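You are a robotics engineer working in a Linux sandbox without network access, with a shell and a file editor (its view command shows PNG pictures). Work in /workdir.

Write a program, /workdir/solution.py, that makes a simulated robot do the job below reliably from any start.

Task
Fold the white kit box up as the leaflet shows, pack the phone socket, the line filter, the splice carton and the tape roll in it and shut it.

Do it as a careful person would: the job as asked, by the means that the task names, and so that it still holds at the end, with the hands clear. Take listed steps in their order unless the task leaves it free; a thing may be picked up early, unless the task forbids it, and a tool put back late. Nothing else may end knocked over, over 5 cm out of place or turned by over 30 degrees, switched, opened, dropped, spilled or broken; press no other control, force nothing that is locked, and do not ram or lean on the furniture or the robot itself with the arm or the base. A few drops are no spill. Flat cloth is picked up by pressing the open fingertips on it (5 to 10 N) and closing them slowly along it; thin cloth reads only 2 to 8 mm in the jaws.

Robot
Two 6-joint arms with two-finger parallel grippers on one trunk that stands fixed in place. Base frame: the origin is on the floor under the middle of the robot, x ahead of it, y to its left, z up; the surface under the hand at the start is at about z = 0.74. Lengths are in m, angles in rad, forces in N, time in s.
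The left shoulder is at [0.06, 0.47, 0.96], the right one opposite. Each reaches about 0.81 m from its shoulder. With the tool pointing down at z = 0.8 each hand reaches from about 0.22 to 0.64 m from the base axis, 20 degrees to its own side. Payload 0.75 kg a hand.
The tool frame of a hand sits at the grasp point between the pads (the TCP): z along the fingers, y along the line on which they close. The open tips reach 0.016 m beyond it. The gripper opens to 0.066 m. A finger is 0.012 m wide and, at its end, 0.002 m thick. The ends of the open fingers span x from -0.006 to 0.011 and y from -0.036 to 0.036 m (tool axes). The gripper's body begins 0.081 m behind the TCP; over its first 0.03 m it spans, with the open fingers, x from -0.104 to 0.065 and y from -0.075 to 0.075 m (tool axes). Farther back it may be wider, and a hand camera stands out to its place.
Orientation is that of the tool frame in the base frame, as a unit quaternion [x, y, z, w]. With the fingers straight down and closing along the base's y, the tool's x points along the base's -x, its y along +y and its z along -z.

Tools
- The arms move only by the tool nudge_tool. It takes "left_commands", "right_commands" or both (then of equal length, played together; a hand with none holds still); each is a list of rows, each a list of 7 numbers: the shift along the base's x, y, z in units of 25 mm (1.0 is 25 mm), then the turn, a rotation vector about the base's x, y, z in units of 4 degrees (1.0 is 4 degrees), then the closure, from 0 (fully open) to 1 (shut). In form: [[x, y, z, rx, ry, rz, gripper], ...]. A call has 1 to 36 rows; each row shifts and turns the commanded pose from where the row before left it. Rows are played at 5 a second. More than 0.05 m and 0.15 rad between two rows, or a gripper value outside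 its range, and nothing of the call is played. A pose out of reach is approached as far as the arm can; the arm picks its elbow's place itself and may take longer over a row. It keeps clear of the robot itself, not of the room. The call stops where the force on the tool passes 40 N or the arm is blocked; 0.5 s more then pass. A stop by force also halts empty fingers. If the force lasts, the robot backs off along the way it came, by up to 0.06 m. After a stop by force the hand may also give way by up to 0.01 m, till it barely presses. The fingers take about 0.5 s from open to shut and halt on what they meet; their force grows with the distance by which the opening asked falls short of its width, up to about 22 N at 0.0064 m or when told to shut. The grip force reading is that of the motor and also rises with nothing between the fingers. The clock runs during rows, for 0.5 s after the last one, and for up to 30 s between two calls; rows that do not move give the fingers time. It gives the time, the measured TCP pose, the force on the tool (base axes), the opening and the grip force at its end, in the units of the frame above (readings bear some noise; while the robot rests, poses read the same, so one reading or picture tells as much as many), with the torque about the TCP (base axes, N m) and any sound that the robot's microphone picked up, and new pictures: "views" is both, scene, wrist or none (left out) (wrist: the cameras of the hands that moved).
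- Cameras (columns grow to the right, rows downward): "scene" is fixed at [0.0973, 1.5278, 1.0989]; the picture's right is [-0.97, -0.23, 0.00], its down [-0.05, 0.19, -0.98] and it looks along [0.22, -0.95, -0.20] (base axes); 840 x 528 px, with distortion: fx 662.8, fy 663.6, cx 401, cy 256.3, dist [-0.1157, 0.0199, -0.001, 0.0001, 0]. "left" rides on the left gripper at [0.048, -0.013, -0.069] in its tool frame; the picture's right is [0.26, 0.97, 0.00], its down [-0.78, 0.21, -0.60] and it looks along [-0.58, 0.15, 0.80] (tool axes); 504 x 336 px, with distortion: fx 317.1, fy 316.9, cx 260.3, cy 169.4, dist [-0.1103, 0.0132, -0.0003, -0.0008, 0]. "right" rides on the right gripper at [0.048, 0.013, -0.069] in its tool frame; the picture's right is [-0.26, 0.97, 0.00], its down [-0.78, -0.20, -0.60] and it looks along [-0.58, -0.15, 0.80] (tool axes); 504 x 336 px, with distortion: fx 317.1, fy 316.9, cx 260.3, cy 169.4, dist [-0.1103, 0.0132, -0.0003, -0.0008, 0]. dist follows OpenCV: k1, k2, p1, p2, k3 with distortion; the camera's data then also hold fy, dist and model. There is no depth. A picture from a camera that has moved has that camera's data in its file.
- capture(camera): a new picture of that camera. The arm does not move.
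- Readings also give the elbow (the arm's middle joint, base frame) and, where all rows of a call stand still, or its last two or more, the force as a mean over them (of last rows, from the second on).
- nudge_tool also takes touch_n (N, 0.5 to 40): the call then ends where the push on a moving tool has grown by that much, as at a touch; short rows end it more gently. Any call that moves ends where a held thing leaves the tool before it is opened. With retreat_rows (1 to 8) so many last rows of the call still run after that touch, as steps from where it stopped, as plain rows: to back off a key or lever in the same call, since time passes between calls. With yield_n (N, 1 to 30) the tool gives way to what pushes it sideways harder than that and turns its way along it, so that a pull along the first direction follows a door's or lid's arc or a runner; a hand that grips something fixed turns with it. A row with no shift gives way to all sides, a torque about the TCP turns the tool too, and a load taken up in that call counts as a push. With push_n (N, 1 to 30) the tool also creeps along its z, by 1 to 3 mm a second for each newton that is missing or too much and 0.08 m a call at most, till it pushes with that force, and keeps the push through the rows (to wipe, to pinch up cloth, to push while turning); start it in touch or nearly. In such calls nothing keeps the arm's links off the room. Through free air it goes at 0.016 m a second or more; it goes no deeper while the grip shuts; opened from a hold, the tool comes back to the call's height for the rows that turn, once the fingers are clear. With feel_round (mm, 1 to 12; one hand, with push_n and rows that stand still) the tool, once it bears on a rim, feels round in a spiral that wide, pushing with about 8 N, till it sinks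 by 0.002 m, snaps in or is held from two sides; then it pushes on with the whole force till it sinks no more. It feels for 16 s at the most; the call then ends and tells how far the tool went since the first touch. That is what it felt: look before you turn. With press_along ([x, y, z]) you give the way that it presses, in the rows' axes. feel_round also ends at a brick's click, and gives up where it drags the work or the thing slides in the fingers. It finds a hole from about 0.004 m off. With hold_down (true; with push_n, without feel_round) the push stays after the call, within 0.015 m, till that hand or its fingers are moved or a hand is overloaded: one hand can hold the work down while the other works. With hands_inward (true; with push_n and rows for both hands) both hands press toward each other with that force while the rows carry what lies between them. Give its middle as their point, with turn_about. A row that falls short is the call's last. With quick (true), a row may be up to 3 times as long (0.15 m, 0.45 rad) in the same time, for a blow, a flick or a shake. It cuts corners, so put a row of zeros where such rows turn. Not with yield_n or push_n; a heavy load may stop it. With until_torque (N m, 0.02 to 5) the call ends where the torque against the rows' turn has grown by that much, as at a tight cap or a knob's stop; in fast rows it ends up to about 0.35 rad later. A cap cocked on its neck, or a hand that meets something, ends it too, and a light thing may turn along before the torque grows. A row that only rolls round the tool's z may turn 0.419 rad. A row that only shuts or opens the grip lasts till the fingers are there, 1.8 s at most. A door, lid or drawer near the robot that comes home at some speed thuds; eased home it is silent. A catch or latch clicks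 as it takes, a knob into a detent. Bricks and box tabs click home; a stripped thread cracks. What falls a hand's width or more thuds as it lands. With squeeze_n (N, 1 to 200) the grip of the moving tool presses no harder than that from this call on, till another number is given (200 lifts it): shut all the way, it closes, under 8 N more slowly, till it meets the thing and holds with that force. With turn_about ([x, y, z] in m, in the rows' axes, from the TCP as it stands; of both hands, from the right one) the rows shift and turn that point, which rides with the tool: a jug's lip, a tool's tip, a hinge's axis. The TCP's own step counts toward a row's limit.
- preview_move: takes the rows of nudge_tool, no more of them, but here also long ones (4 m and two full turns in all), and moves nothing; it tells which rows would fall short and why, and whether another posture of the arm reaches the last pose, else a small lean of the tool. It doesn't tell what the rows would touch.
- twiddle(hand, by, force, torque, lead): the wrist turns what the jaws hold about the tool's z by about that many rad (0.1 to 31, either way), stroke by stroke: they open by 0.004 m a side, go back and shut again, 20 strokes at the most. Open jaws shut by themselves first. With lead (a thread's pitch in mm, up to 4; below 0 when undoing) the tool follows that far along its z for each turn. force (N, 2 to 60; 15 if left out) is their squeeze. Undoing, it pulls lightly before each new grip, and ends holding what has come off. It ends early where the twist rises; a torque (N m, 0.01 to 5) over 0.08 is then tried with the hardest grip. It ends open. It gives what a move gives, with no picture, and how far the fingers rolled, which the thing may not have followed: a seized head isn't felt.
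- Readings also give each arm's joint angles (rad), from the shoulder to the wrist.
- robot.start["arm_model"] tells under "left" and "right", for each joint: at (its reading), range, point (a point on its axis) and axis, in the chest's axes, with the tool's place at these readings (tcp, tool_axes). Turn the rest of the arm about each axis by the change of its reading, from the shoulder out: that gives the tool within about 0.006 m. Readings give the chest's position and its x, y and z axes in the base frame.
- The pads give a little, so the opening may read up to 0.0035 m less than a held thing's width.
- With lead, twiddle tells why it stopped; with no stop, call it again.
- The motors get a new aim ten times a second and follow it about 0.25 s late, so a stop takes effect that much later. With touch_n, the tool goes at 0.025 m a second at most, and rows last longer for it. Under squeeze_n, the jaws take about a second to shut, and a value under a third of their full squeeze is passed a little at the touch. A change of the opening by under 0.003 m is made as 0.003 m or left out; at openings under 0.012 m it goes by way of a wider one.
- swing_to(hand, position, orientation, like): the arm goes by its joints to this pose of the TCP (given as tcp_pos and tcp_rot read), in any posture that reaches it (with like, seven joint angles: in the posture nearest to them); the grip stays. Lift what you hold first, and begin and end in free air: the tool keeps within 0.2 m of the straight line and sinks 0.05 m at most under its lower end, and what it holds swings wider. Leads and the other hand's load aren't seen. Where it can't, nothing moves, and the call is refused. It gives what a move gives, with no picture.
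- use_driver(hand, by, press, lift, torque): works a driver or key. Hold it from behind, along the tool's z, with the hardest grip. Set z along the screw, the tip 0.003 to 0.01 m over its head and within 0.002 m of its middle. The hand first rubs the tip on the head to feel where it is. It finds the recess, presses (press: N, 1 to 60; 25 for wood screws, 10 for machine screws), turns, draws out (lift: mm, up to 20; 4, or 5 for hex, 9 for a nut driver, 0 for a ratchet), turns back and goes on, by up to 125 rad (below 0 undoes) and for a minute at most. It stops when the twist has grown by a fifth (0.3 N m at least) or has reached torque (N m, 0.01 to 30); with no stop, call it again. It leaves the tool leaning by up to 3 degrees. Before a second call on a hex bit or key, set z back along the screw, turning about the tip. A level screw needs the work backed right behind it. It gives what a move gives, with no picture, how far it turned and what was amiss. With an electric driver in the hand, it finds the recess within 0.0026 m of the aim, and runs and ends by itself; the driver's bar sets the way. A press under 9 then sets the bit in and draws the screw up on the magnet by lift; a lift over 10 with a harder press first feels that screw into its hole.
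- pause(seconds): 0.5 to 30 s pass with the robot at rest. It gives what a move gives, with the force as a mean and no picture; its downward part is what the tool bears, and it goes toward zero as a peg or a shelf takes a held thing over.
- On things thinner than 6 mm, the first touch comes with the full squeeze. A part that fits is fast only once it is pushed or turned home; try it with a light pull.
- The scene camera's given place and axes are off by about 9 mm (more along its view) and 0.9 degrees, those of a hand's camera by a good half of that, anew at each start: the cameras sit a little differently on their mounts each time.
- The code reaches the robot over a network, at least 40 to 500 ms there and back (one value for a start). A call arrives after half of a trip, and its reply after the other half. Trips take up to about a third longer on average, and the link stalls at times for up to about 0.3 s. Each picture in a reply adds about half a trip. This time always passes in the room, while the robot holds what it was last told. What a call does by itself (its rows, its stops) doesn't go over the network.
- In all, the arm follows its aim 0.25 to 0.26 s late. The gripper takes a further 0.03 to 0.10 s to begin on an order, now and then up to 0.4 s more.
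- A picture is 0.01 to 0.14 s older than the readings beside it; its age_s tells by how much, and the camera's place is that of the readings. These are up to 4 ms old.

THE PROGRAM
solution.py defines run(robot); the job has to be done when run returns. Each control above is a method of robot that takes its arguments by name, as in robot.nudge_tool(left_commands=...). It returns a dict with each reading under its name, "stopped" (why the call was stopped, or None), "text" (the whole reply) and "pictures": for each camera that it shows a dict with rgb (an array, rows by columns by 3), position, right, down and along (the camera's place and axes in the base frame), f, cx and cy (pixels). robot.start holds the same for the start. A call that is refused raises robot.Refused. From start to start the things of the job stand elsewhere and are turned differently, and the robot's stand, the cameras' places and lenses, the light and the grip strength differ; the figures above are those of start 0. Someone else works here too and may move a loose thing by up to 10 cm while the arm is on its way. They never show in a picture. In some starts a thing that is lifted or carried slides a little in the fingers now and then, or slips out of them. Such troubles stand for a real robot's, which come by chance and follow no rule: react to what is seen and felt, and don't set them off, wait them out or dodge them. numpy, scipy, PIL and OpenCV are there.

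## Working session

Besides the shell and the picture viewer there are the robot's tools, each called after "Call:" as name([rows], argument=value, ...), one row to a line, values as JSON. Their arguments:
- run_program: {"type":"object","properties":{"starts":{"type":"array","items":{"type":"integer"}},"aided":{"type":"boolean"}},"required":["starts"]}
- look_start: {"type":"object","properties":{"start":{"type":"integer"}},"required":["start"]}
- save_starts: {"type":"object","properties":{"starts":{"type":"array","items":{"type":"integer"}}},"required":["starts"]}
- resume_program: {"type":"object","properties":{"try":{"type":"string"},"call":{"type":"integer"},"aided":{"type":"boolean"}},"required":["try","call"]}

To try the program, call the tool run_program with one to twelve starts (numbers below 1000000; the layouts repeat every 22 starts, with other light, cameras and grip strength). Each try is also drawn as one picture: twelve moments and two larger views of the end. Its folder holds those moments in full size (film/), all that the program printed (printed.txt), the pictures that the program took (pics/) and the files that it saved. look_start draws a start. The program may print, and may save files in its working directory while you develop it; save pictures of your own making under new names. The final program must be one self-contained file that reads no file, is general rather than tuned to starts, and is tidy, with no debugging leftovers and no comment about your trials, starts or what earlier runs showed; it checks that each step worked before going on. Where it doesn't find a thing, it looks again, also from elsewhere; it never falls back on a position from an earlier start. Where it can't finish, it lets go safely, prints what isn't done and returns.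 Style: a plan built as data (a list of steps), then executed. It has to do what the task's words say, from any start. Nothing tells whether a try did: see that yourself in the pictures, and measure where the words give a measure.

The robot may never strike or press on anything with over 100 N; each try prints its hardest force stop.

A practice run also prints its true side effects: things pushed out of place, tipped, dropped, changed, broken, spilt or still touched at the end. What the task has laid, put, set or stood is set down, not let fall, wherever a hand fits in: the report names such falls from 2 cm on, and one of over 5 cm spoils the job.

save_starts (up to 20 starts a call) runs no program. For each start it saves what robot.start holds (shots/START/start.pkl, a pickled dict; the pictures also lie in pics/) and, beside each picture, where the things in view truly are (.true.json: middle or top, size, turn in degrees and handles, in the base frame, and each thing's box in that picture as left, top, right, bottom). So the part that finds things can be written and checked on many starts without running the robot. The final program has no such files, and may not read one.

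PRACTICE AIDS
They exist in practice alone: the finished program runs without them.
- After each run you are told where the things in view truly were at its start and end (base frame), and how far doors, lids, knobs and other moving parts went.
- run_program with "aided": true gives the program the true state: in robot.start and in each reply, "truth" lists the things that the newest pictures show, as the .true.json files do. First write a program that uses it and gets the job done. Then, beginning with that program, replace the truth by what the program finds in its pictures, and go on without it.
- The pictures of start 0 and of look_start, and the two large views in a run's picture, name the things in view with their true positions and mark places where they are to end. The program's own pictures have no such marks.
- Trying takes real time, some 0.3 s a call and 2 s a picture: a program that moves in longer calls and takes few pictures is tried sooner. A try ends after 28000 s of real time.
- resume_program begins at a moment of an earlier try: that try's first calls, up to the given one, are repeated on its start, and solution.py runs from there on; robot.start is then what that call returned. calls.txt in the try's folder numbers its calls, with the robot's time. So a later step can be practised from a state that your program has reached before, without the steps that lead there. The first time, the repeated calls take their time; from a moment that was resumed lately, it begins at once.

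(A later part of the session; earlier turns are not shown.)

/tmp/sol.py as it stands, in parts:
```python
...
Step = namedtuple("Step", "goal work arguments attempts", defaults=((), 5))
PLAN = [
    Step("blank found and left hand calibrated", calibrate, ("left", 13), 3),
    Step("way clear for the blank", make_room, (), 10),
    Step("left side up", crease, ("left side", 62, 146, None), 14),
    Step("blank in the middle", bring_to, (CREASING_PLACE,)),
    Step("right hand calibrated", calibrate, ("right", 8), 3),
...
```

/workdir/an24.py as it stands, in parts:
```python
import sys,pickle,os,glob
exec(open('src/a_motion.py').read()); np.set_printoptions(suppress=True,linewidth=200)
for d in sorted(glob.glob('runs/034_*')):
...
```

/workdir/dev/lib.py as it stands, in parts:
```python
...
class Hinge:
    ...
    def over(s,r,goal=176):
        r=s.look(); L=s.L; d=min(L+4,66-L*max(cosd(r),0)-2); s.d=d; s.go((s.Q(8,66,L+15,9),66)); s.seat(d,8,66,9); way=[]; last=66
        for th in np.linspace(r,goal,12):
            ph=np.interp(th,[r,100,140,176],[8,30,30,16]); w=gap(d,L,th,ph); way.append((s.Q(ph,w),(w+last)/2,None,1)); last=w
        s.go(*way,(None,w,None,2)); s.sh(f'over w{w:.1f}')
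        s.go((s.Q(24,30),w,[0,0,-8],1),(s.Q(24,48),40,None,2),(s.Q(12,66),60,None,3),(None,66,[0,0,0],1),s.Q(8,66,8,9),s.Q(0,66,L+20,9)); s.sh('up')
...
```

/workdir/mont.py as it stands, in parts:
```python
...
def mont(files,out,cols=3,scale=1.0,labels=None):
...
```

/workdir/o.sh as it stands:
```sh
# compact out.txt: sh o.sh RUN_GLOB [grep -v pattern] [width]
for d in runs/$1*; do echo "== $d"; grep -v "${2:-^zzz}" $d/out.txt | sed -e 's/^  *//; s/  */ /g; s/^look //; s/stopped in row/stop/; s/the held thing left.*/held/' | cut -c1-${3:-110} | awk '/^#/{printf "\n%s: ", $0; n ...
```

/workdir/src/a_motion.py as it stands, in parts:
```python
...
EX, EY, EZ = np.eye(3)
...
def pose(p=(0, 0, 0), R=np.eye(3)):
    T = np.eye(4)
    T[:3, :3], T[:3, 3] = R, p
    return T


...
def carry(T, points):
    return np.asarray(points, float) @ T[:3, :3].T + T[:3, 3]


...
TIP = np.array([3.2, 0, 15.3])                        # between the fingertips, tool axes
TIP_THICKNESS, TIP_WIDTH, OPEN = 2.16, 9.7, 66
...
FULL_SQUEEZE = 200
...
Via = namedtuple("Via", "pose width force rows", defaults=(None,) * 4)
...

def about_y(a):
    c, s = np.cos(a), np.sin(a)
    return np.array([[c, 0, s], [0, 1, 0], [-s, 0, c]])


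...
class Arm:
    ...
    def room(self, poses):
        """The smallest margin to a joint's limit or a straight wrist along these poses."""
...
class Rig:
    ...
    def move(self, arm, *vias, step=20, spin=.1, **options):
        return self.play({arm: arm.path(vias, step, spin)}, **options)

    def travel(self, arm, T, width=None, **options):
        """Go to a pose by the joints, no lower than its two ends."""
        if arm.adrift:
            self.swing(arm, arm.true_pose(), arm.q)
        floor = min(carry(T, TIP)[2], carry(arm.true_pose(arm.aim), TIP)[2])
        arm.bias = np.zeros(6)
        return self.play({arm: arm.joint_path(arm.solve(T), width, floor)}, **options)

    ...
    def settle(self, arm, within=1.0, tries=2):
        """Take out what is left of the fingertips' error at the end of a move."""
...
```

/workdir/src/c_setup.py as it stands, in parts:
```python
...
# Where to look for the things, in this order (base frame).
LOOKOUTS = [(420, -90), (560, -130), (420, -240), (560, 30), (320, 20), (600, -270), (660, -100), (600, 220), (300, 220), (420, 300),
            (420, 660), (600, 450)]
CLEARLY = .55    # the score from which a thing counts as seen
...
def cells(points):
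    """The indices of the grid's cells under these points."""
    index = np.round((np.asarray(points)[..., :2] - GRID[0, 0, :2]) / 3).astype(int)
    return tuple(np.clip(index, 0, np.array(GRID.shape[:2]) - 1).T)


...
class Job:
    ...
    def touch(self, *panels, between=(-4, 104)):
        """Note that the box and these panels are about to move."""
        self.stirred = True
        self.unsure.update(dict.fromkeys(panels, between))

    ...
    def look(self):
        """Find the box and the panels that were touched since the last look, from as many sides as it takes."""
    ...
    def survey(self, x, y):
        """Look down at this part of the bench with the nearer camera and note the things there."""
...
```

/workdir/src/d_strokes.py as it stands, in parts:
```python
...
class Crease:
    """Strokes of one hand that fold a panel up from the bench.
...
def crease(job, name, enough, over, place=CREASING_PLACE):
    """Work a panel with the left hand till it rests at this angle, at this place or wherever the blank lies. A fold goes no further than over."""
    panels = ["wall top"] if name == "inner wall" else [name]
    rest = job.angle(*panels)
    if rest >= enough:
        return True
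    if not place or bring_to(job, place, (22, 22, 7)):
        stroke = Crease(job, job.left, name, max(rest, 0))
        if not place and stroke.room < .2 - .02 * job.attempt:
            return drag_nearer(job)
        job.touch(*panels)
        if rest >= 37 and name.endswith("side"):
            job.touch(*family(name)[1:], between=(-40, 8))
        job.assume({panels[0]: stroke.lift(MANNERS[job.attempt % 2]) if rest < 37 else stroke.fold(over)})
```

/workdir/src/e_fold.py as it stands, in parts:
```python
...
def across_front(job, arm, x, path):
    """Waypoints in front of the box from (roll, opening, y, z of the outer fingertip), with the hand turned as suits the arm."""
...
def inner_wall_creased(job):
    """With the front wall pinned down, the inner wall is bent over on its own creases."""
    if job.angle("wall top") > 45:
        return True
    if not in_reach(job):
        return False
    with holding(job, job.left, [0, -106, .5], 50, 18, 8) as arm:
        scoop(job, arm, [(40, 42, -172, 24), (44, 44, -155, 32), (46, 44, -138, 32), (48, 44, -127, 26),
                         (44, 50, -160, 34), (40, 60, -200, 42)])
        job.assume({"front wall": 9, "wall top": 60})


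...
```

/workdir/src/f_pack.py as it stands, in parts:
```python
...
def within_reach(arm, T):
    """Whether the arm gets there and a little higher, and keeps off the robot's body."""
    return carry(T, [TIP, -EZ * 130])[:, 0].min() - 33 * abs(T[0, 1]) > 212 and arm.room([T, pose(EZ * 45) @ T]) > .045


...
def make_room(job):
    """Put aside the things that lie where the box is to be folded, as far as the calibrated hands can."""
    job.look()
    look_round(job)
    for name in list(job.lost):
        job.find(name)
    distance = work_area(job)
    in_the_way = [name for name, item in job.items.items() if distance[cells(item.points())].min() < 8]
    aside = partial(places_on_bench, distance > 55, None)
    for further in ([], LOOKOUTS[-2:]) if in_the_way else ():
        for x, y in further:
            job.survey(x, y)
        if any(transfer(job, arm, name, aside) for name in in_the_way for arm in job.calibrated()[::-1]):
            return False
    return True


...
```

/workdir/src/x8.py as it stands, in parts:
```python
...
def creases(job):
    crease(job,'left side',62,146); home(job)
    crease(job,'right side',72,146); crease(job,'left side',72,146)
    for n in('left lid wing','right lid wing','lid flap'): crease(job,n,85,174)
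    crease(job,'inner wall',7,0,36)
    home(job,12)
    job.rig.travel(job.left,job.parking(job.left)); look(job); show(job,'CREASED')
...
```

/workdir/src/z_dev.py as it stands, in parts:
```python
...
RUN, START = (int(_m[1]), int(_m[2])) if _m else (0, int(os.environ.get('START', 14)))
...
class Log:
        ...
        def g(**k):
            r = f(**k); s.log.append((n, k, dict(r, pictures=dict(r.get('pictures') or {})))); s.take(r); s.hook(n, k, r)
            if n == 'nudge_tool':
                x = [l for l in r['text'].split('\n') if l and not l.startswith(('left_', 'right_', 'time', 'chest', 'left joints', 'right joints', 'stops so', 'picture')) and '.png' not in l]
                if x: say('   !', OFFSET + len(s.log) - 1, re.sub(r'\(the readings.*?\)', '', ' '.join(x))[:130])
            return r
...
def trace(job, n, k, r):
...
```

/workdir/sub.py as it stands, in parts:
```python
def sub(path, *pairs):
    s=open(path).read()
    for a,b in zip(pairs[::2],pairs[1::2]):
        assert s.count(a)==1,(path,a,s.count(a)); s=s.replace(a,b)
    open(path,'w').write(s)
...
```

```bash
cd /workdir; sh o.sh 060_start38 'zzz' 200 | cut -c1-1500; cat src/x10.py; for r in $(ls runs | grep -E '^0(58|59|60)_start[0-9]{1,2}$'); do echo "== $r $(awk '/^# 12/{p=1} /^# 13/{p=0} p' runs/$r/out.txt | grep look | awk '{print $NF}' | tr '\n' ' ')"; done
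```

```text
== runs/060_start38

# 0 blank found and left hand calibrated c0 t0: c18 0.93 d0.8  | cal 14 [2.0, 2.0, 2.0, 3.0, 2.0, 2.0, 3.0, 2.0, 2.0, 1.0, 3.0, 2.0, 3.0, 6.0] | 
# 1 way clear for the blank c18 t64: see c21 phone 298,-154 e3,-0 | see c21 line f 609,86 e4,1 | see c21 splice 471,-129 e3,-0 | plan l splice n79 tilt46 skew0 -> 470,660  | see c22 splice 472,-128 e3,0 | plan l splice n79 tilt46 skew0 -> 470,660  | 
# 2 left side up c32 t109: ! 34 left hand out of reach, approached as far as the arm can: row 2 (row 2: the arm would meet the robot's body; short by 0.007 m and  | TROUBLE c34 a move was stopped: out of reach | c42 1.00 d0.7 0.6,0.3,0.0 LS1/0 | ! 44 left hand out of reach, approached as far as the arm can: row 2 (row 2: the arm would meet the robot's body; short by 0.009 m and  | TROUBLE c44 a move was stopped: out of reach | c52 0.95 d0.8 0.1,0.6,0.1 LS1/0 | ! 54 left hand out of reach, approached as far as the arm can: row 2 (row 2: the arm would meet the robot's body; short by 0.007 m and  | TROUBLE c54 a move was stopped: out of reach | real 209 sim 155.5 |  | 
18:56:46
def shuffle(job, k):
    names = [n for n in SIZES if n in job.items or n in job.lost]; name = names[k % len(names)]; item = job.find(name)
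    if getattr(job, 'done_k', None) == k and name in job.items: return True
    allowed = (grid_distance(item.frame[:, 3]) > 150) & (grid_distance(job.left.shoulder) < 600)
    transfer(job, job.left, name, partial(places_on_bench, allowed, np.array([380, 650 if item.y < 300 else 0]))); job.done_k = k
if START >= 1000: PLAN[2:] = [Step(f'shuffle {k}', shuffle, (k,), 4) for k in range(12)]
== 058_start0 FL6?/3 FL3 FL28/29 FL56/55 FL67/71 
== 058_start14 FL26/27 -0.5,0.0,0.1 FL55/54 FL66?/69 FL69/69 
== 058_start3 
== 058_start4 FL15/6 FL31/31 0.1,-0.5,0.1 FL56/55 FL190?/70 FL70/70 
== 059_start0 
== 059_start15 WT8/8 
== 059_start3 WT-0/0 WT-0/0 WT5/6 WT2/6 WT2/6 WT11/12 WT7/12 WT10/12 
== 059_start7 0.1,0.2,0.1 WT8/8 
== 060_start22 -0.5,-0.5,0.0 WT11/11 
== 060_start25 1.4,0.7,-0.2 WT3/4 WT12/13 
== 060_start29 WT10/11 
== 060_start38 
```

```bash
cd /workdir; python3 - <<'E'
import re,glob
for d in sorted(glob.glob('runs/060_start*')):
    out=[]; cur=[]
    for l in open(d+'/trace.txt'):
        m=re.search(r'transfer:(\d+).*? w([\d.]+)/(\d+) g(\d+).*? (phon|line|spli|tape)\[(.*?)\]t(\S+)',l)
        if m and m[3]=='0': cur.append((l.split()[0],m[2],m[5],m[6],m[7]))
        elif cur:
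            a=[list(map(int,c[3].split(','))) for c in cur]
            dd=max(max(abs(x[i]-a[0][i]) for i in range(3)) for x in a)
            out.append(f"{cur[0][2][0]}{dd}/{max(float(c[4]) for c in cur):.0f}"); cur=[]
    print(d[5:],' '.join(out))
E
grep -h 'transfer' runs/060_start1012/trace.txt | sed -n 1,12p | cut -c1-170
```

```text
060_start1012 p1/1 l2/1 t33/0 s1/1 p1/0 l1/1 s1/1 t1/0 p1/1 l2/1 s1/1 t1/0 p1/1 l1/1 s1/1 t2/1
060_start1020 p1/1 s1/1 l3/1 p1/0 l1/0
060_start1022 l1/0 p1/0 p1/0 l1/0 p1/1 l2/0 p1/0 l2/1 p1/0 l1/0
060_start1025 p3/0 s1/0 l1/0 p1/0 l2/0 s1/1 p1/1 l1/1 s1/0 p15/0 l2/1 s1/1 p0/0 l1/0 s1/1
060_start22 p1/1 l2/1 t37/1 s1/0 p1/1 l1/0 s1/1 t1/0
060_start25 
060_start29 p2/0 s7/1 l4/1
060_start38 s2/6
c23 t86 picture_from:1086 transfer:1804 l[-299,-151,95]e[0,1,1] w66.0/66 g0 F15 | 0.0,0.1,0.0 
c24 t87 transfer:1815 <genexpr>:1880 l[-300,-168,49]e[-2,1,0] w66.0/66 g0 F15 phon[3,0,-39]t0 | 0.0,0.1,0.0 
c25 t88 transfer:1816 <genexpr>:1880 l[-301,-169,32]e[-1,0,0] w66.0/66 g0 F3 phon[3,1,-21]t0 | 0.0,0.1,0.0 
c26 t90 settle:369 transfer:1817 l[-302,-172,31]e[0,-3,-1] w66.0/66 g0 F6 phon[1,4,-20]t0 | 0.0,0.1,0.0 
c27 t91 settle:369 transfer:1817 l[-299,-169,32]e[0,1,0] w66.0/66 g0 F17 phon[1,0,-21]t0 | 0.0,0.1,0.0 
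c28 t92 transfer:1819 <genexpr>:1880 l[-298,-168,4]e[-1,2,0] w66.0/66 g0 F3 phon[2,-2,7]t0 | 0.0,0.0,-0.0 
c29 t94 transfer:1822 <genexpr>:1880 l[-298,-167,3]e[-1,3,-1] w53.9/0 g32 F6 phon[2,-1,7]t0 | 0.0,0.0,-0.0 
c30 t102 transfer:1827 <genexpr>:1880 l[193,127,19]e[-2,2,0] w53.9/0 g33 F9 phon[3,-1,6]t1 | -0.1,-0.0,-0.1 
c31 t104 transfer:1827 <genexpr>:1880 l[224,145,17]e[-2,3,-1] w53.9/0 g33 F9 phon[3,-1,6]t0 | -0.1,-0.0,-0.1 
c32 t105 settle:369 transfer:1832 l[226,143,17]e[0,3,0] w53.9/0 g33 F7 phon[2,-1,7]t0 | -0.1,-0.0,-0.1 
c33 t106 settle:369 transfer:1832 l[225,141,17]e[1,1,-1] w53.9/0 g32 F11 phon[2,-1,7]t0 | -0.1,-0.0,-0.1 
c34 t107 transfer:1833 <genexpr>:1880 l[224,141,4]e[1,0,0] w53.9/0 g32 F5 phon[3,-2,7]t0 | -0.1,-0.0,-0.1 
```

```bash
cd /workdir; sed -n '/^c5[1-8] /p' runs/060_start1012/trace.txt | cut -c1-170; echo; grep -h 'transfer' runs/060_start1025/trace.txt | awk '{n=substr($1,2)+0} n>=133 && n<=143' | cut -c1-170; echo; grep -h 'transfer.*tape' runs/060_start22/trace.txt | head -12 | cut -c1-170
```

```text
c51 t151 settle:369 transfer:1817 l[-151,-278,33]e[1,4,-1] w65.8/66 g0 F22 tape[0,-3,-26]t0 | 0.0,0.0,-0.0 
c52 t153 settle:369 transfer:1817 l[-156,-279,34]e[-1,-1,0] w65.8/66 g0 F15 tape[2,1,-26]t0 | 0.0,0.0,-0.0 
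c53 t154 transfer:1819 <genexpr>:1880 l[-157,-278,6]e[-3,-1,0] w65.8/66 g0 F13 tape[4,1,2]t0 | 0.0,0.0,-0.0 
c54 t156 transfer:1822 <genexpr>:1880 l[-157,-279,6]e[-2,-2,0] w51.2/0 g32 F15 tape[4,0,3]t0 | 0.0,0.0,-0.0 
c55 t164 transfer:1827 <genexpr>:1880 l[246,148,40]e[0,1,-3] w51.2/0 g32 F6 phon[-6,-23,-30]t0 tape[5,1,2]t0 | -0.1,-0.0,-0.1 
c56 t166 transfer:1827 <genexpr>:1880 l[305,212,30]e[0,0,-1] w51.2/0 g32 F8 tape[4,0,2]t0 | -0.1,-0.1,-0.1 
c57 t168 transfer:1833 <genexpr>:1880 l[308,212,6]e[1,2,0] w51.2/0 g32 F7 tape[5,0,2]t0 | -0.1,-0.1,-0.1 
c58 t170 transfer:1835 <genexpr>:1880 l[309,211,40]e[3,2,2] w62.2/62 g0 F6 tape[4,1,-33]t0 | -0.1,-0.1,-0.1 

c133 t371 picture_from:1086 transfer:1804 l[-204,-173,95]e[-3,0,1] w66.0/66 g0 F15 | -0.1,-0.1,0.1 
c134 t373 transfer:1815 shuffle:2097 l[-188,-189,50]e[1,0,1] w61.9/62 g0 F16 line[0,0,-41]t0 | -0.1,-0.1,0.1 
c135 t374 transfer:1816 shuffle:2097 l[-187,-189,33]e[1,1,1] w61.9/62 g0 F3 line[0,-1,-23]t0 | -0.1,-0.1,0.1 
c136 t375 settle:369 transfer:1817 l[-188,-188,30]e[0,1,-2] w61.9/62 g0 F16 line[1,-1,-21]t0 | -0.1,-0.1,0.1 
c137 t376 settle:369 transfer:1817 l[-190,-190,33]e[-1,-1,1] w61.9/62 g0 F5 line[2,1,-23]t0 | -0.1,-0.1,0.1 
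c138 t378 transfer:1819 shuffle:2097 l[-190,-189,2]e[-1,0,-2] w61.9/62 g0 F3 line[2,0,7]t0 | -0.1,-0.1,0.1 
c139 t380 transfer:1822 shuffle:2097 l[-190,-188,1]e[-2,1,-3] w38.8/0 g33 F11 line[3,-1,8]t0 | -0.1,-0.1,0.1 
c140 t388 transfer:1827 shuffle:2097 l[60,365,32]e[0,1,1] w38.8/0 g33 F5 line[2,-1,8]t0 | 0.1,-0.0,0.1 
c141 t391 transfer:1827 shuffle:2097 l[108,468,17]e[1,-1,-1] w38.8/0 g32 F8 line[1,-1,8]t0 | -0.3,-0.1,-0.3 
c142 t392 transfer:1833 shuffle:2097 l[108,468,3]e[2,-1,-1] w38.8/0 g32 F3 line[1,-1,8]t1 | -0.3,-0.1,-0.3 
c143 t394 transfer:1835 shuffle:2097 l[107,468,41]e[0,-1,1] w47.8/48 g0 F5 line[2,0,-31]t0 | -0.3,-0.1,-0.3 

c44 t151 transfer:1815 <genexpr>:1880 l[-155,-278,52]e[-1,0,1] w66.0/66 g0 F20 tape[2,0,-44]t0 | -0.0,0.2,-0.0 
c45 t152 transfer:1816 <genexpr>:1880 l[-155,-278,34]e[-1,0,0] w66.0/66 g0 F4 tape[2,0,-26]t0 | -0.0,0.2,-0.0 
c46 t153 transfer:1819 <genexpr>:1880 l[-155,-283,11]e[2,-2,5] w66.0/66 g0 F5 tape[-1,3,-4]t0 | -0.0,0.2,-0.0 
c47 t156 transfer:1822 <genexpr>:1880 l[-155,-283,11]e[3,-3,5] w51.2/0 g29 F3 tape[-1,1,-2]t0 | -0.0,0.2,-0.0 
c48 t164 transfer:1827 <genexpr>:1880 l[257,159,44]e[-1,0,1] w51.2/0 g28 F7 phon[-5,-36,-34]t0 tape[-1,1,-3]t1 | -0.1,0.1,-0.1 
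c49 t166 transfer:1827 <genexpr>:1880 l[306,210,32]e[-1,0,0] w51.2/0 g29 F9 tape[-2,1,-4]t1 | -0.1,0.1,-0.1 
c50 t167 transfer:1833 <genexpr>:1880 l[310,210,11]e[2,3,6] w51.2/0 g28 F11 tape[-2,2,-3]t1 | -0.1,0.1,-0.1 
c51 t170 transfer:1835 <genexpr>:1880 l[307,210,40]e[-1,2,1] w62.3/62 g0 F5 tape[1,3,-33]t0 | -0.1,0.1,-0.1 
c59 t194 transfer:1827 <genexpr>:1880 l[273,236,41]e[-3,1,-1] w43.1/0 g30 F10 spli[-1,0,10]t0 tape[42,13,-34]t0 | -0.1,0.1,-0.1 
c460 t1359 transfer:1815 pack:1898 l[84,592,50]e[1,0,1] w65.1/66 g0 F11 tape[-2,1,-42]t0 | -1.5,-0.2,0.1 BW18 LID-3 LW90 RW94 FL68
c461 t1360 transfer:1816 pack:1898 l[85,592,33]e[1,0,1] w65.1/66 g0 F4 tape[-3,1,-26]t0 | -1.5,-0.2,0.1 BW18 LID-3 LW90 RW94 FL68
c462 t1361 settle:369 transfer:1817 l[84,592,31]e[1,0,0] w65.1/66 g0 F12 tape[-3,1,-24]t0 | -1.5,-0.2,0.1 BW18 LID-3 LW90 RW94 FL68
```

```bash
cd /workdir; grep -h 'transfer.*g[123][0-9] ' runs/060_start29/trace.txt | cut -c1-150 | sed -e 's/transfer:[0-9]* <genexpr>:[0-9]*//' | head -24;  grep -h 'transfer.*g[123][0-9] ' runs/060_start38/trace.txt | cut -c1-150; grep -l "held thing left" runs/0[56]*/out.txt; grep -h -B1 -A1 "held" runs/0{58,59,60}*/out.txt | cut -c1-140 | head -30
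```

```text
c27 t114  l[-31,-294,5]e[0,1,0] w54.0/0 g26 F8 phon[-1,0,6]t0 | 0.1,0.0,-0.0 
c28 t122  l[-66,295,21]e[-1,1,1] w54.0/0 g26 F10 phon[1,-2,5]t0 | 0.2,0.0,0.1 
c29 t125  l[-75,438,22]e[-1,2,1] w54.0/0 g26 F9 phon[1,-1,5]t0 | 0.5,0.2,0.3 
c30 t126 settle:369 transfer:1832 l[-75,439,21]e[-1,2,1] w54.0/0 g25 F6 phon[1,-1,5]t0 | 0.5,0.2,0.3 
c31 t128 settle:369 transfer:1832 l[-75,438,20]e[-1,1,-1] w54.0/0 g26 F13 phon[1,-2,5]t0 | 0.5,0.2,0.3 
c32 t129  l[-74,437,5]e[0,0,0] w54.0/0 g26 F11 phon[1,-2,5]t0 | 0.5,0.2,0.3 
c40 t149  l[-108,-230,3]e[-1,3,-2] w0.0/0 g20 F3 | 0.1,0.0,-0.0 
c54 t188  l[73,-264,3]e[-1,0,-4] w46.0/0 g26 F16 spli[-2,-5,8]t0 | -0.0,-0.1,-0.1 
c55 t197  l[31,352,22]e[-1,1,-1] w46.0/0 g26 F11 spli[5,-5,8]t1 | -0.0,-0.1,0.0 
c56 t199  l[25,440,22]e[-1,0,0] w46.0/0 g26 F13 spli[5,-4,8]t1 | 0.4,0.1,0.3 
c57 t200  l[26,443,9]e[1,3,2] w46.0/0 g26 F7 spli[5,-5,7]t1 | 0.4,0.1,0.3 
c65 t226  l[-79,-319,3]e[0,1,-1] w38.8/0 g26 F14 line[0,0,6]t0 | -0.0,-0.1,-0.1 
c66 t234  l[-251,272,18]e[-1,1,-1] w38.8/0 g26 F6 line[4,-1,6]t0 | 0.3,0.1,0.2 
c67 t236  l[-273,355,17]e[1,-1,-2] w38.8/0 g26 F6 line[4,0,5]t0 | 0.3,0.1,0.2 
c68 t238 settle:369 transfer:1832 l[-275,353,17]e[-1,-2,-2] w38.8/0 g25 F8 line[4,-1,5]t1 | 0.3,0.1,0.2 
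c69 t239 settle:369 transfer:1832 l[-276,356,20]e[-1,1,1] w38.8/0 g26 F5 line[3,-1,6]t0 | 0.3,0.1,0.2 
c70 t240  l[-275,357,5]e[0,2,0] w38.8/0 g26 F3 line[3,0,6]t0 | 0.3,0.1,0.2 
c28 t94 transfer:1822 <genexpr>:1880 l[108,-219,13]e[0,-3,1] w44.5/0 g33 F11 spli[-2,3,-1]t2 | -0.1,-0.0,-0.1 
c29 t102 transfer:1827 <genexpr>:1880 l[149,318,27]e[1,-1,-1] w44.5/0 g33 F8 spli[-1,3,-1]t2 | -0.4,0.4,-0.0 
c30 t106 transfer:1827 <genexpr>:1880 l[167,568,25]e[0,-2,0] w43.5/0 g29 F10 spli[0,2,-1]t6 | -0.5,0.6,-0.3 
c31 t107 transfer:1833 <genexpr>:1880 l[169,569,14]e[2,0,3] w43.5/0 g29 F11 spli[0,3,-1]t5 | -0.5,0.6,-0.3 
runs/050_start14/out.txt
runs/058_start0/out.txt
runs/058_start14/out.txt
runs/059_start15/out.txt
runs/059_start3/out.txt
runs/059_start7/out.txt
runs/060_start22/out.txt
runs/060_start25/out.txt
runs/060_start29/out.txt
  look c138 sh0.69  1.5,-0.0,-0.2 RS4/3
   ! 144 stopped in row 1 (left hand): the held thing left the tool; the commanded pose is now the measured one
  look c149 sh0.86  0.1,0.3,-0.0 RS21/22
--
  look c95 sh1.00  0.2,0.1,-0.1 RS21/22
   ! 102 stopped in row 16 (left hand): the held thing left the tool; the commanded pose is now the measured one
   ! 103 stopped in row 1 (left hand): the held thing left the tool; the commanded pose is now the measured one
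  look c108 sh0.99  0.2,-0.9,0.0 RS34/34
--
# 10 left wing up c149 t408
   ! 157 stopped in row 6 (left hand): the held thing left the tool; the commanded pose is now the measured one
  look c162 sh0.96  -0.3,-0.6,-0.0 LW26/27
--
# 8 left side upright c153 t425
   ! 160 stopped in row 17 (left hand): the held thing left the tool; the commanded pose is now the measured one
  look c165 0.99 d0.9 1.2,0.6,0.2 LS80/80 LFE-5/-6 LBE-6/-6
--
  plan l line f n21 tilt0 skew0 -> 336,92 
  TROUBLE c456 the line filter is not held as planned
  look c461 0.99 d0.7 1.5,0.8,0.3
--
  look c126 1.00 d0.9 1.4,0.4,-0.6 RS73/72 RFE-1/-1 RBE-1/-1
   ! 132 stopped in row 21 (left hand): the held thing left the tool; the commanded pose is now the measured one
  look c137 0.99 d0.8 1.9,0.8,-0.3 RS81/80 RFE-5/-5 RBE-5/-5
# 8 left side upright c137 t394
   ! 143 stopped in row 17 (left hand): the held thing left the tool; the commanded pose is now the measured one
  look c148 0.97 d0.9 2.1,1.3,-0.2 LS81/81 LFE-5/-5 LBE-5/-5
--
  look c133 1.00 d0.7 0.0,-0.1,-0.0 RS13/13
   ! 140 stopped in row 17 (left hand): the held thing left the tool; the commanded pose is now the measured one
```

```bash
cd /workdir; ls shots/3 shots/3/pics | head -20; cat mont.py; python3 - <<'E'
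import glob
from mont import mont
fs=[glob.glob(f'shots/{i}/pics/*scene.png')[0] for i in (3,8,9,15,16,21)]
mont(fs,'v/a.png',3,.55,[str(i) for i in (3,8,9,15,16,21)])
E
```

```text
shots/3:
pics
start.pkl

shots/3/pics:
000_left.json
000_left.png
000_left.true.json
000_right.json
000_right.png
000_right.true.json
000_scene.json
000_scene.png
000_scene.true.json
import sys,cv2,numpy as np
def mont(files,out,cols=3,scale=1.0,labels=None):
    ims=[cv2.imread(f) if isinstance(f,str) else f for f in files]
    h,w=ims[0].shape[:2]
    w2,h2=int(w*scale),int(h*scale)
    rows=(len(ims)+cols-1)//cols
    M=np.zeros((rows*h2,cols*w2,3),np.uint8)
    for i,im in enumerate(ims):
        im=cv2.resize(im,(w2,h2),interpolation=cv2.INTER_AREA if scale<1 else cv2.INTER_CUBIC)
        l=labels[i] if labels else (files[i].split('/')[-1] if isinstance(files[i],str) else str(i))
        cv2.putText(im,str(l),(4,14),cv2.FONT_HERSHEY_SIMPLEX,0.45,(0,255,255),1)
        M[i//cols*h2:(i//cols+1)*h2,i%cols*w2:(i%cols+1)*w2]=im
    cv2.imwrite(out,M)
if __name__=='__main__':
    mont(sys.argv[4:],sys.argv[1],int(sys.argv[2]),float(sys.argv[3]))
```

View /workdir/v/a.png

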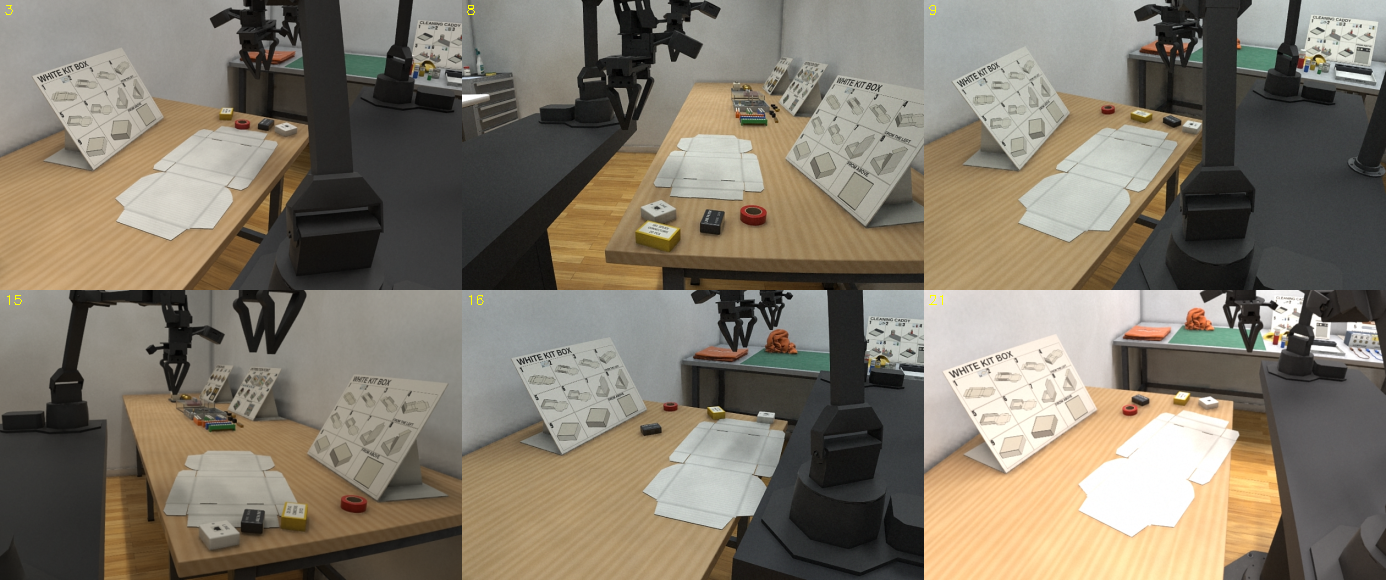

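```bash
cd /workdir; cat sub.py; python3 - <<'E'
from sub import sub
sub('src/f_pack.py','''    """Whether the arm gets there and a little higher, and keeps off the robot's body."""
    return carry(T, [TIP, -EZ * 130])[:, 0].min() - 33 * abs(T[0, 1]) > 212 and arm.room([T, pose(EZ * 45) @ T]) > .045''',
'''    """Whether the arm gets there and a little higher."""
    return clear_of_body(T) and arm.room([T, pose(EZ * 45) @ T]) > .045''')
sub('src/a_motion.py','''def about_y(a):''','''def clear_of_body(T):
    """Whether a hand at the height of the bench keeps off the robot's own body."""
    return carry(T, [TIP, -EZ * 130])[:, 0].min() - OPEN / 2 * abs(T[0, 1]) > 212


def about_y(a):''')
sub('src/d_strokes.py','''        if not place and stroke.room < .2 - .02 * job.attempt:''','''        if not place and (stroke.room < .2 - .02 * job.attempt or not clear_of_body(stroke.pose(0, OPEN))):''')
sub('src/e_fold.py','''    """With the front wall pinned down, the inner wall is bent over on its own creases."""''',
'''    """With the front wall pinned down, the inner wall is bent over. Pushed near its foot, it bends at the first of its two creases."""''')
sub('src/e_fold.py','''[0, -106, .5], 50, 18, 8)''','''[0, -113, .5], 50, 18, 8)''')
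sub('src/e_fold.py','''        scoop(job, arm, [(40, 42, -172, 24), (44, 44, -155, 32), (46, 44, -138, 32), (48, 44, -127, 26),
                         (44, 50, -160, 34), (40, 60, -200, 42)])''','''        scoop(job, arm, [(44, 44, -170, 8), (46, 46, -158, 10), (46, 46, -152, 17), (46, 44, -145, 24), (47, 40, -136, 28),
                         (48, 36, -127, 26), (44, 50, -160, 34), (40, 60, -200, 42)])''')
sub('src/c_setup.py','''(600, 220), (300, 220), (420, 300),
            (420, 660), (600, 450)]''','''(600, 220), (300, 220), (420, 300),
            (600, 450), (420, 660), (400, 780)]''')
sub('src/f_pack.py','''    for further in ([], LOOKOUTS[-2:]) if in_the_way else ():
        for x, y in further:
            job.survey(x, y)''','''    for further in (LOOKOUTS[-1:], LOOKOUTS[-3:-1]) if in_the_way else ():
        for point in further:
            if not job.searched[cells(point)]:
                job.survey(*point)''')
E
cat > src/x11.py <<'E'
if START >= 2000: STOP = 4
elif START >= 1000:
    def bring_to(job, place, within=None): job.look(); return True
    def in_reach(job): return bring_to(job, None)
    GOAL = {1016: 12, 1038: 15, 1010: 12, 1032: 18, 1007: 14, 1029: 6.5, 1004: 12, 1026: 20}.get(START, 6.5)
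    _init_c = Crease.__init__
    def _ci(self, *a):
        _init_c(self, *a); self.top = 36 if self.rest < 4 else np.interp(GOAL, [6, 20], [22, 34])
    Crease.__init__ = _ci
    def scoop(job, arm, path):
        rig = job.rig
        above, before, *stroke = across_front(job, arm, 0, [(36, 34, -213, 70), (36, 34, -213, 4.4), (36, 34, -213, 2.4),
                                                            (36, 34, -192, 2.4), (36, 34, -183, 11), *path, (36, 60, -215, 50)])
        rig.travel(arm, above.pose, above.width, squeeze_n=FULL_SQUEEZE)
        job.touch("front wall", "wall top", between=(-4, 86))
        rig.move(arm, before, Via())
        rig.settle(arm)
        rig.move(arm, *stroke[:3], step=6)
        if len(path) > 6 and START in (1016, 1032, 1007):
            for v in stroke[3:-3]: rig.move(arm, v, step=9)
        else: rig.move(arm, *stroke[3:-3], Via(), step=9)
        rig.move(arm, *stroke[-3:])
    PLAN[:] = [PLAN[0], PLAN[1], PLAN[4], Step('prelift', crease, ('inner wall', GOAL, 0), 10), PLAN[16], PLAN[17]]
E
sh m.sh src/x11.py; python3 -c "
for s in (1016,1038,1010,1032,1007,1029,1004,1026,2018,2003,2019): print(s,s%22,end=' | ')"; cat fall.sh fo.sh
```

```text
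def sub(path, *pairs):
    s=open(path).read()
    for a,b in zip(pairs[::2],pairs[1::2]):
        assert s.count(a)==1,(path,a,s.count(a)); s=s.replace(a,b)
    open(path,'w').write(s)
def between(path, a, b, new):
    s=open(path).read(); i=s.index(a); j=s.index(b,i) if b else len(s); open(path,'w').write(s[:i]+new+s[j:])
1016 4 | 1038 4 | 1010 20 | 1032 20 | 1007 17 | 1029 17 | 1004 14 | 1026 14 | 2018 16 | 2003 1 | 2019 17 | cp /workdir/solution.py /tmp/sol.py; export SOL=/tmp/sol.py OMP_NUM_THREADS=1 OPENBLAS_NUM_THREADS=1
echo ${@:-$(seq 0 21)} | tr ' ' '\n' | xargs -P 2 -I{} sh -c 'python3 /workdir/fake.py {} > /tmp/fake{}.txt 2>&1'
for s in "$@"; do echo -n "$s: "; cat /tmp/fake$s.txt | grep -v "^# \|cal [18]\|heard\|True$\|^  d[0-9]" | sed 's/ n[0-9]* / /' | uniq | tr '\n' '|' | sed 's/  */ /g; s/tilt0 //g; s/skew0 //g; s/plan //g; s/line f/F/g; s/splice/C/g; s/phone/S/g; s/tape r/T/g' | cut -c1-900; echo; done
```

Call:
run_program(starts=[1016,1038,1010,1032,1007,1029,1004,1026,2018,2003], aided=true)

```text
start 1016: the program ran to its end; ended at 157 s after 44 calls; force stops 0; side effects: none; picture: runs/061_start1016/film.png
truly, at the start (base frame, m): white kit box middle [0.393, 0.123, 0.741], turned 7.0 degrees; phone socket middle [0.303, -0.152, 0.752], turned -78.0 degrees; white kit box inside top [0.393, 0.124, 0.742], turned 7.0 degrees; line filter middle [0.388, -0.164, 0.751], turned 77.0 degrees; splice carton middle [0.464, -0.142, 0.752], turned -90.0 degrees; tape roll middle [0.576, -0.137, 0.749], turned -141.0 degrees; white kit box left side middle [0.277, 0.109, 0.741], turned to 0.0 degrees (shut 90.0, open 0.0); white kit box back wall middle [0.378, 0.243, 0.741], turned to -0.0 degrees (shut 90.0, open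 0.0); white kit box front wall middle [0.408, 0.003, 0.741], turned to -0.0 degrees (shut 90.0, open 0.0); white kit box left back ear middle [0.262, 0.228, 0.741], turned to 0.0 degrees (shut 90.0, open 0.0); white kit box left front ear middle [0.292, -0.012, 0.741], turned to -0.0 degrees (shut 90.0, open 0.0); white kit box inner wall middle [0.415, -0.052, 0.741], turned to -0.0 degrees (shut 90.0, open 0.0); white kit box wall top middle [0.412, -0.025, 0.741], turned to -0.0 degrees (shut 90.0, open 0.0); white kit box right side middle [0.509, 0.138, 0.741], turned to 0.0 degrees (shut 90.0, open 0.0); white kit box right back ear middle [0.494, 0.257, 0.741], turned to 0.0 degrees (shut 90.0, open 0.0); white kit box right front ear middle [0.524, 0.017, 0.741], turned to -0.0 degrees (shut 90.0, open 0.0)
truly, at the end (base frame, m): white kit box middle [0.388, 0.137, 0.741], turned 7.0 degrees; phone socket middle [0.303, -0.152, 0.752], turned -78.0 degrees; white kit box inside top [0.388, 0.138, 0.742], turned 7.0 degrees; line filter middle [0.388, -0.164, 0.751], turned 77.0 degrees; splice carton middle [0.464, -0.142, 0.752], turned -90.0 degrees; tape roll middle [0.576, -0.137, 0.749], turned -141.0 degrees; white kit box back wall middle [0.374, 0.257, 0.741], turned to -0.0 degrees (shut 90.0, open 0.0); white kit box lid middle [0.36, 0.373, 0.741], turned to 0.0 degrees (shut 90.0, open 0.0); white kit box right back ear middle [0.49, 0.27, 0.741], turned to 0.0 degrees (shut 90.0, open 0.0); white kit box left back ear middle [0.258, 0.242, 0.741], turned to -0.0 degrees (shut 90.0, open 0.0); white kit box right lid wing middle [0.467, 0.389, 0.741], turned to 0.0 degrees (shut 90.0, open 0.0); white kit box left lid wing middle [0.252,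 0.364, 0.741], turned to 0.0 degrees (shut 90.0, open 0.0); white kit box right side middle [0.504, 0.151, 0.741], turned to 0.0 degrees (shut 90.0, open 0.0); white kit box left side middle [0.272, 0.123, 0.741], turned to 0.0 degrees (shut 90.0, open 0.0); white kit box lid flap middle [0.346, 0.485, 0.741], turned to 0.0 degrees (shut 90.0, open 0.0); white kit box front wall middle [0.402, 0.017, 0.741], turned to -0.0 degrees (shut 90.0, open 0.0)
truly, parts that move: white kit box left side turns from 90 (shut) to 0 (open) degrees: 0 at the start, 0 to 0 on the way, 0 at the end; white kit box back wall turns from 90 (shut) to 0 (open) degrees: -0 at the start, -0 to -0 on the way, -0 at the end; white kit box front wall turns from 90 (shut) to 0 (open) degrees: -0 at the start, -0.1 to -0 on the way, -0 at the end; white kit box left back ear turns from 90 (shut) to 0 (open) degrees: 0 at the start, 0 to 0 on the way, -0 at the end; white kit box left front ear turns from 90 (shut) to 0 (open) degrees: -0 at the start, -0 to 0.1 on the way, 0.1 at the end; white kit box inner wall turns from 90 (shut) to 0 (open) degrees: -0 at the start, -0 to 27.1 on the way, 7.4 at the end; white kit box wall top turns from 90 (shut) to 0 (open) degrees: -0 at the start, -0 to 16.9 on the way, 2.4 at the end; white kit box right side turns from 90 (shut) to 0 (open) degrees: 0 at the start, 0 to 0 on the way, 0 at the end
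prelift: the left hand does not reach [395. -36. 832.]
prelift: the left hand does not reach [394. -35. 832.]

start 1038: the program ran to its end; ended at 156 s after 36 calls; force stops 0; side effects: none; picture: runs/061_start1038/film.png
truly, at the start (base frame, m): white kit box middle [0.393, 0.123, 0.741], turned 7.0 degrees; phone socket middle [0.303, -0.153, 0.752], turned -78.0 degrees; white kit box inside top [0.393, 0.124, 0.742], turned 7.0 degrees; line filter middle [0.388, -0.164, 0.751], turned 77.0 degrees; splice carton middle [0.464, -0.142, 0.752], turned -90.0 degrees; tape roll middle [0.576, -0.137, 0.749], turned -141.0 degrees; white kit box left side middle [0.277, 0.108, 0.741], turned to 0.0 degrees (shut 90.0, open 0.0); white kit box left front ear middle [0.292, -0.012, 0.741], turned to -0.0 degrees (shut 90.0, open 0.0); white kit box inner wall middle [0.415, -0.053, 0.741], turned to -0.0 degrees (shut 90.0, open 0.0); white kit box left back ear middle [0.262, 0.228, 0.741], turned to 0.0 degrees (shut 90.0, open 0.0); white kit box front wall middle [0.408, 0.003, 0.741], turned to -0.0 degrees (shut 90.0, open 0.0); white kit box wall top middle [0.412, -0.025, 0.741], turned to -0.0 degrees (shut 90.0, open 0.0); white kit box back wall middle [0.378, 0.243, 0.741], turned to -0.0 degrees (shut 90.0, open 0.0); white kit box right side middle [0.509, 0.138, 0.741], turned to 0.0 degrees (shut 90.0, open 0.0); white kit box left lid wing middle [0.255, 0.349, 0.741], turned to 0.0 degrees (shut 90.0, open 0.0); white kit box right front ear middle [0.524, 0.017, 0.741], turned to -0.0 degrees (shut 90.0, open 0.0)
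truly, at the end (base frame, m): white kit box middle [0.393, 0.123, 0.741], turned 7.0 degrees; phone socket middle [0.303, -0.153, 0.752], turned -78.0 degrees; white kit box inside top [0.393, 0.124, 0.742], turned 7.0 degrees; line filter middle [0.388, -0.164, 0.751], turned 77.0 degrees; splice carton middle [0.464, -0.142, 0.752], turned -90.0 degrees; tape roll middle [0.576, -0.137, 0.749], turned -141.0 degrees; white kit box left side middle [0.277, 0.108, 0.741], turned to 0.0 degrees (shut 90.0, open 0.0); white kit box left front ear middle [0.292, -0.012, 0.741], turned to -0.0 degrees (shut 90.0, open 0.0); white kit box front wall middle [0.408, 0.003, 0.741], turned to -0.0 degrees (shut 90.0, open 0.0); white kit box wall top middle [0.412, -0.025, 0.741], turned to -0.0 degrees (shut 90.0, open 0.0); white kit box inner wall middle [0.415, -0.053, 0.741], turned to -0.0 degrees (shut 90.0, open 0.0); white kit box left back ear middle [0.262, 0.228, 0.741], turned to 0.0 degrees (shut 90.0, open 0.0); white kit box back wall middle [0.378, 0.243, 0.741], turned to -0.0 degrees (shut 90.0, open 0.0); white kit box right side middle [0.509, 0.138, 0.741], turned to 0.0 degrees (shut 90.0, open 0.0); white kit box right front ear middle [0.524, 0.017, 0.741], turned to -0.0 degrees (shut 90.0, open 0.0); white kit box right back ear middle [0.494, 0.257, 0.741], turned to 0.0 degrees (shut 90.0, open 0.0)
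truly, parts that move: white kit box left side turns from 90 (shut) to 0 (open) degrees: 0 at the start, 0 to 0 on the way, 0 at the end; white kit box left front ear turns from 90 (shut) to 0 (open) degrees: -0 at the start, -0 to -0 on the way, -0 at the end; white kit box inner wall turns from 90 (shut) to 0 (open) degrees: -0 at the start, -0 to -0 on the way, -0 at the end; white kit box left back ear turns from 90 (shut) to 0 (open) degrees: 0 at the start, 0 to 0 on the way, 0 at the end; white kit box front wall turns from 90 (shut) to 0 (open) degrees: -0 at the start, -0 to -0 on the way, -0 at the end; white kit box wall top turns from 90 (shut) to 0 (open) degrees: -0 at the start, -0 to -0 on the way, -0 at the end; white kit box back wall turns from 90 (shut) to 0 (open) degrees: -0 at the start, -0 to -0 on the way, -0 at the end; white kit box right side turns from 90 (shut) to 0 (open) degrees: 0 at the start, 0 to 0 on the way, 0 at the end
prelift: the left hand does not reach [408. -47. 834.]
prelift: the left hand does not reach [408. -47. 834.]

start 1010: the program ran to its end; ended at 138 s after 35 calls; force stops 0; side effects: none; picture: runs/061_start1010/film.png
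truly, at the start (base frame, m): white kit box middle [0.377, 0.114, 0.741], turned 20.0 degrees; phone socket middle [0.329, -0.223, 0.752], turned 110.0 degrees; white kit box inside top [0.377, 0.115, 0.742], turned 20.0 degrees; line filter middle [0.623, -0.272, 0.751], turned 91.0 degrees; splice carton middle [0.491, -0.256, 0.752], turned 21.0 degrees; tape roll middle [0.578, -0.12, 0.749], turned 158.0 degrees; white kit box left side middle [0.267, 0.074, 0.741], turned to -0.0 degrees (shut 90.0, open 0.0); white kit box left front ear middle [0.308, -0.04, 0.741], turned to 0.0 degrees (shut 90.0, open 0.0); white kit box left back ear middle [0.227, 0.187, 0.741], turned to -0.0 degrees (shut 90.0, open 0.0); white kit box front wall middle [0.418, 0.0, 0.741], turned to 0.0 degrees (shut 90.0, open 0.0); white kit box inner wall middle [0.437, -0.053, 0.741], turned to -0.0 degrees (shut 90.0, open 0.0); white kit box wall top middle [0.427, -0.027, 0.741], turned to -0.0 degrees (shut 90.0, open 0.0); white kit box back wall middle [0.336, 0.227, 0.741], turned to -0.1 degrees (shut 90.0, open 0.0); white kit box right side middle [0.487, 0.153, 0.741], turned to -0.0 degrees (shut 90.0, open 0.0); white kit box right front ear middle [0.528, 0.039, 0.741], turned to 0.0 degrees (shut 90.0, open 0.0); white kit box left lid wing middle [0.193, 0.304, 0.741], turned to -0.0 degrees (shut 90.0, open 0.0)
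truly, at the end (base frame, m): white kit box middle [0.377, 0.114, 0.741], turned 20.0 degrees; phone socket middle [0.329, -0.223, 0.752], turned 110.0 degrees; white kit box inside top [0.377, 0.115, 0.742], turned 20.0 degrees; line filter middle [0.623, -0.272, 0.751], turned 91.0 degrees; splice carton middle [0.491, -0.256, 0.752], turned 21.0 degrees; tape roll middle [0.578, -0.12, 0.749], turned 158.0 degrees; white kit box left side middle [0.267, 0.074, 0.741], turned to -0.0 degrees (shut 90.0, open 0.0); white kit box left front ear middle [0.308, -0.04, 0.741], turned to 0.0 degrees (shut 90.0, open 0.0); white kit box front wall middle [0.418, 0.0, 0.741], turned to 0.0 degrees (shut 90.0, open 0.0); white kit box left back ear middle [0.227, 0.187, 0.741], turned to -0.0 degrees (shut 90.0, open 0.0); white kit box back wall middle [0.336, 0.227, 0.741], turned to -0.1 degrees (shut 90.0, open 0.0); white kit box wall top middle [0.427, -0.027, 0.741], turned to -0.0 degrees (shut 90.0, open 0.0); white kit box inner wall middle [0.437, -0.053, 0.741], turned to -0.0 degrees (shut 90.0, open 0.0); white kit box right side middle [0.487, 0.153, 0.741], turned to -0.0 degrees (shut 90.0, open 0.0); white kit box right front ear middle [0.528, 0.039, 0.741], turned to 0.0 degrees (shut 90.0, open 0.0); white kit box right back ear middle [0.446, 0.266, 0.741], turned to -0.0 degrees (shut 90.0, open 0.0)
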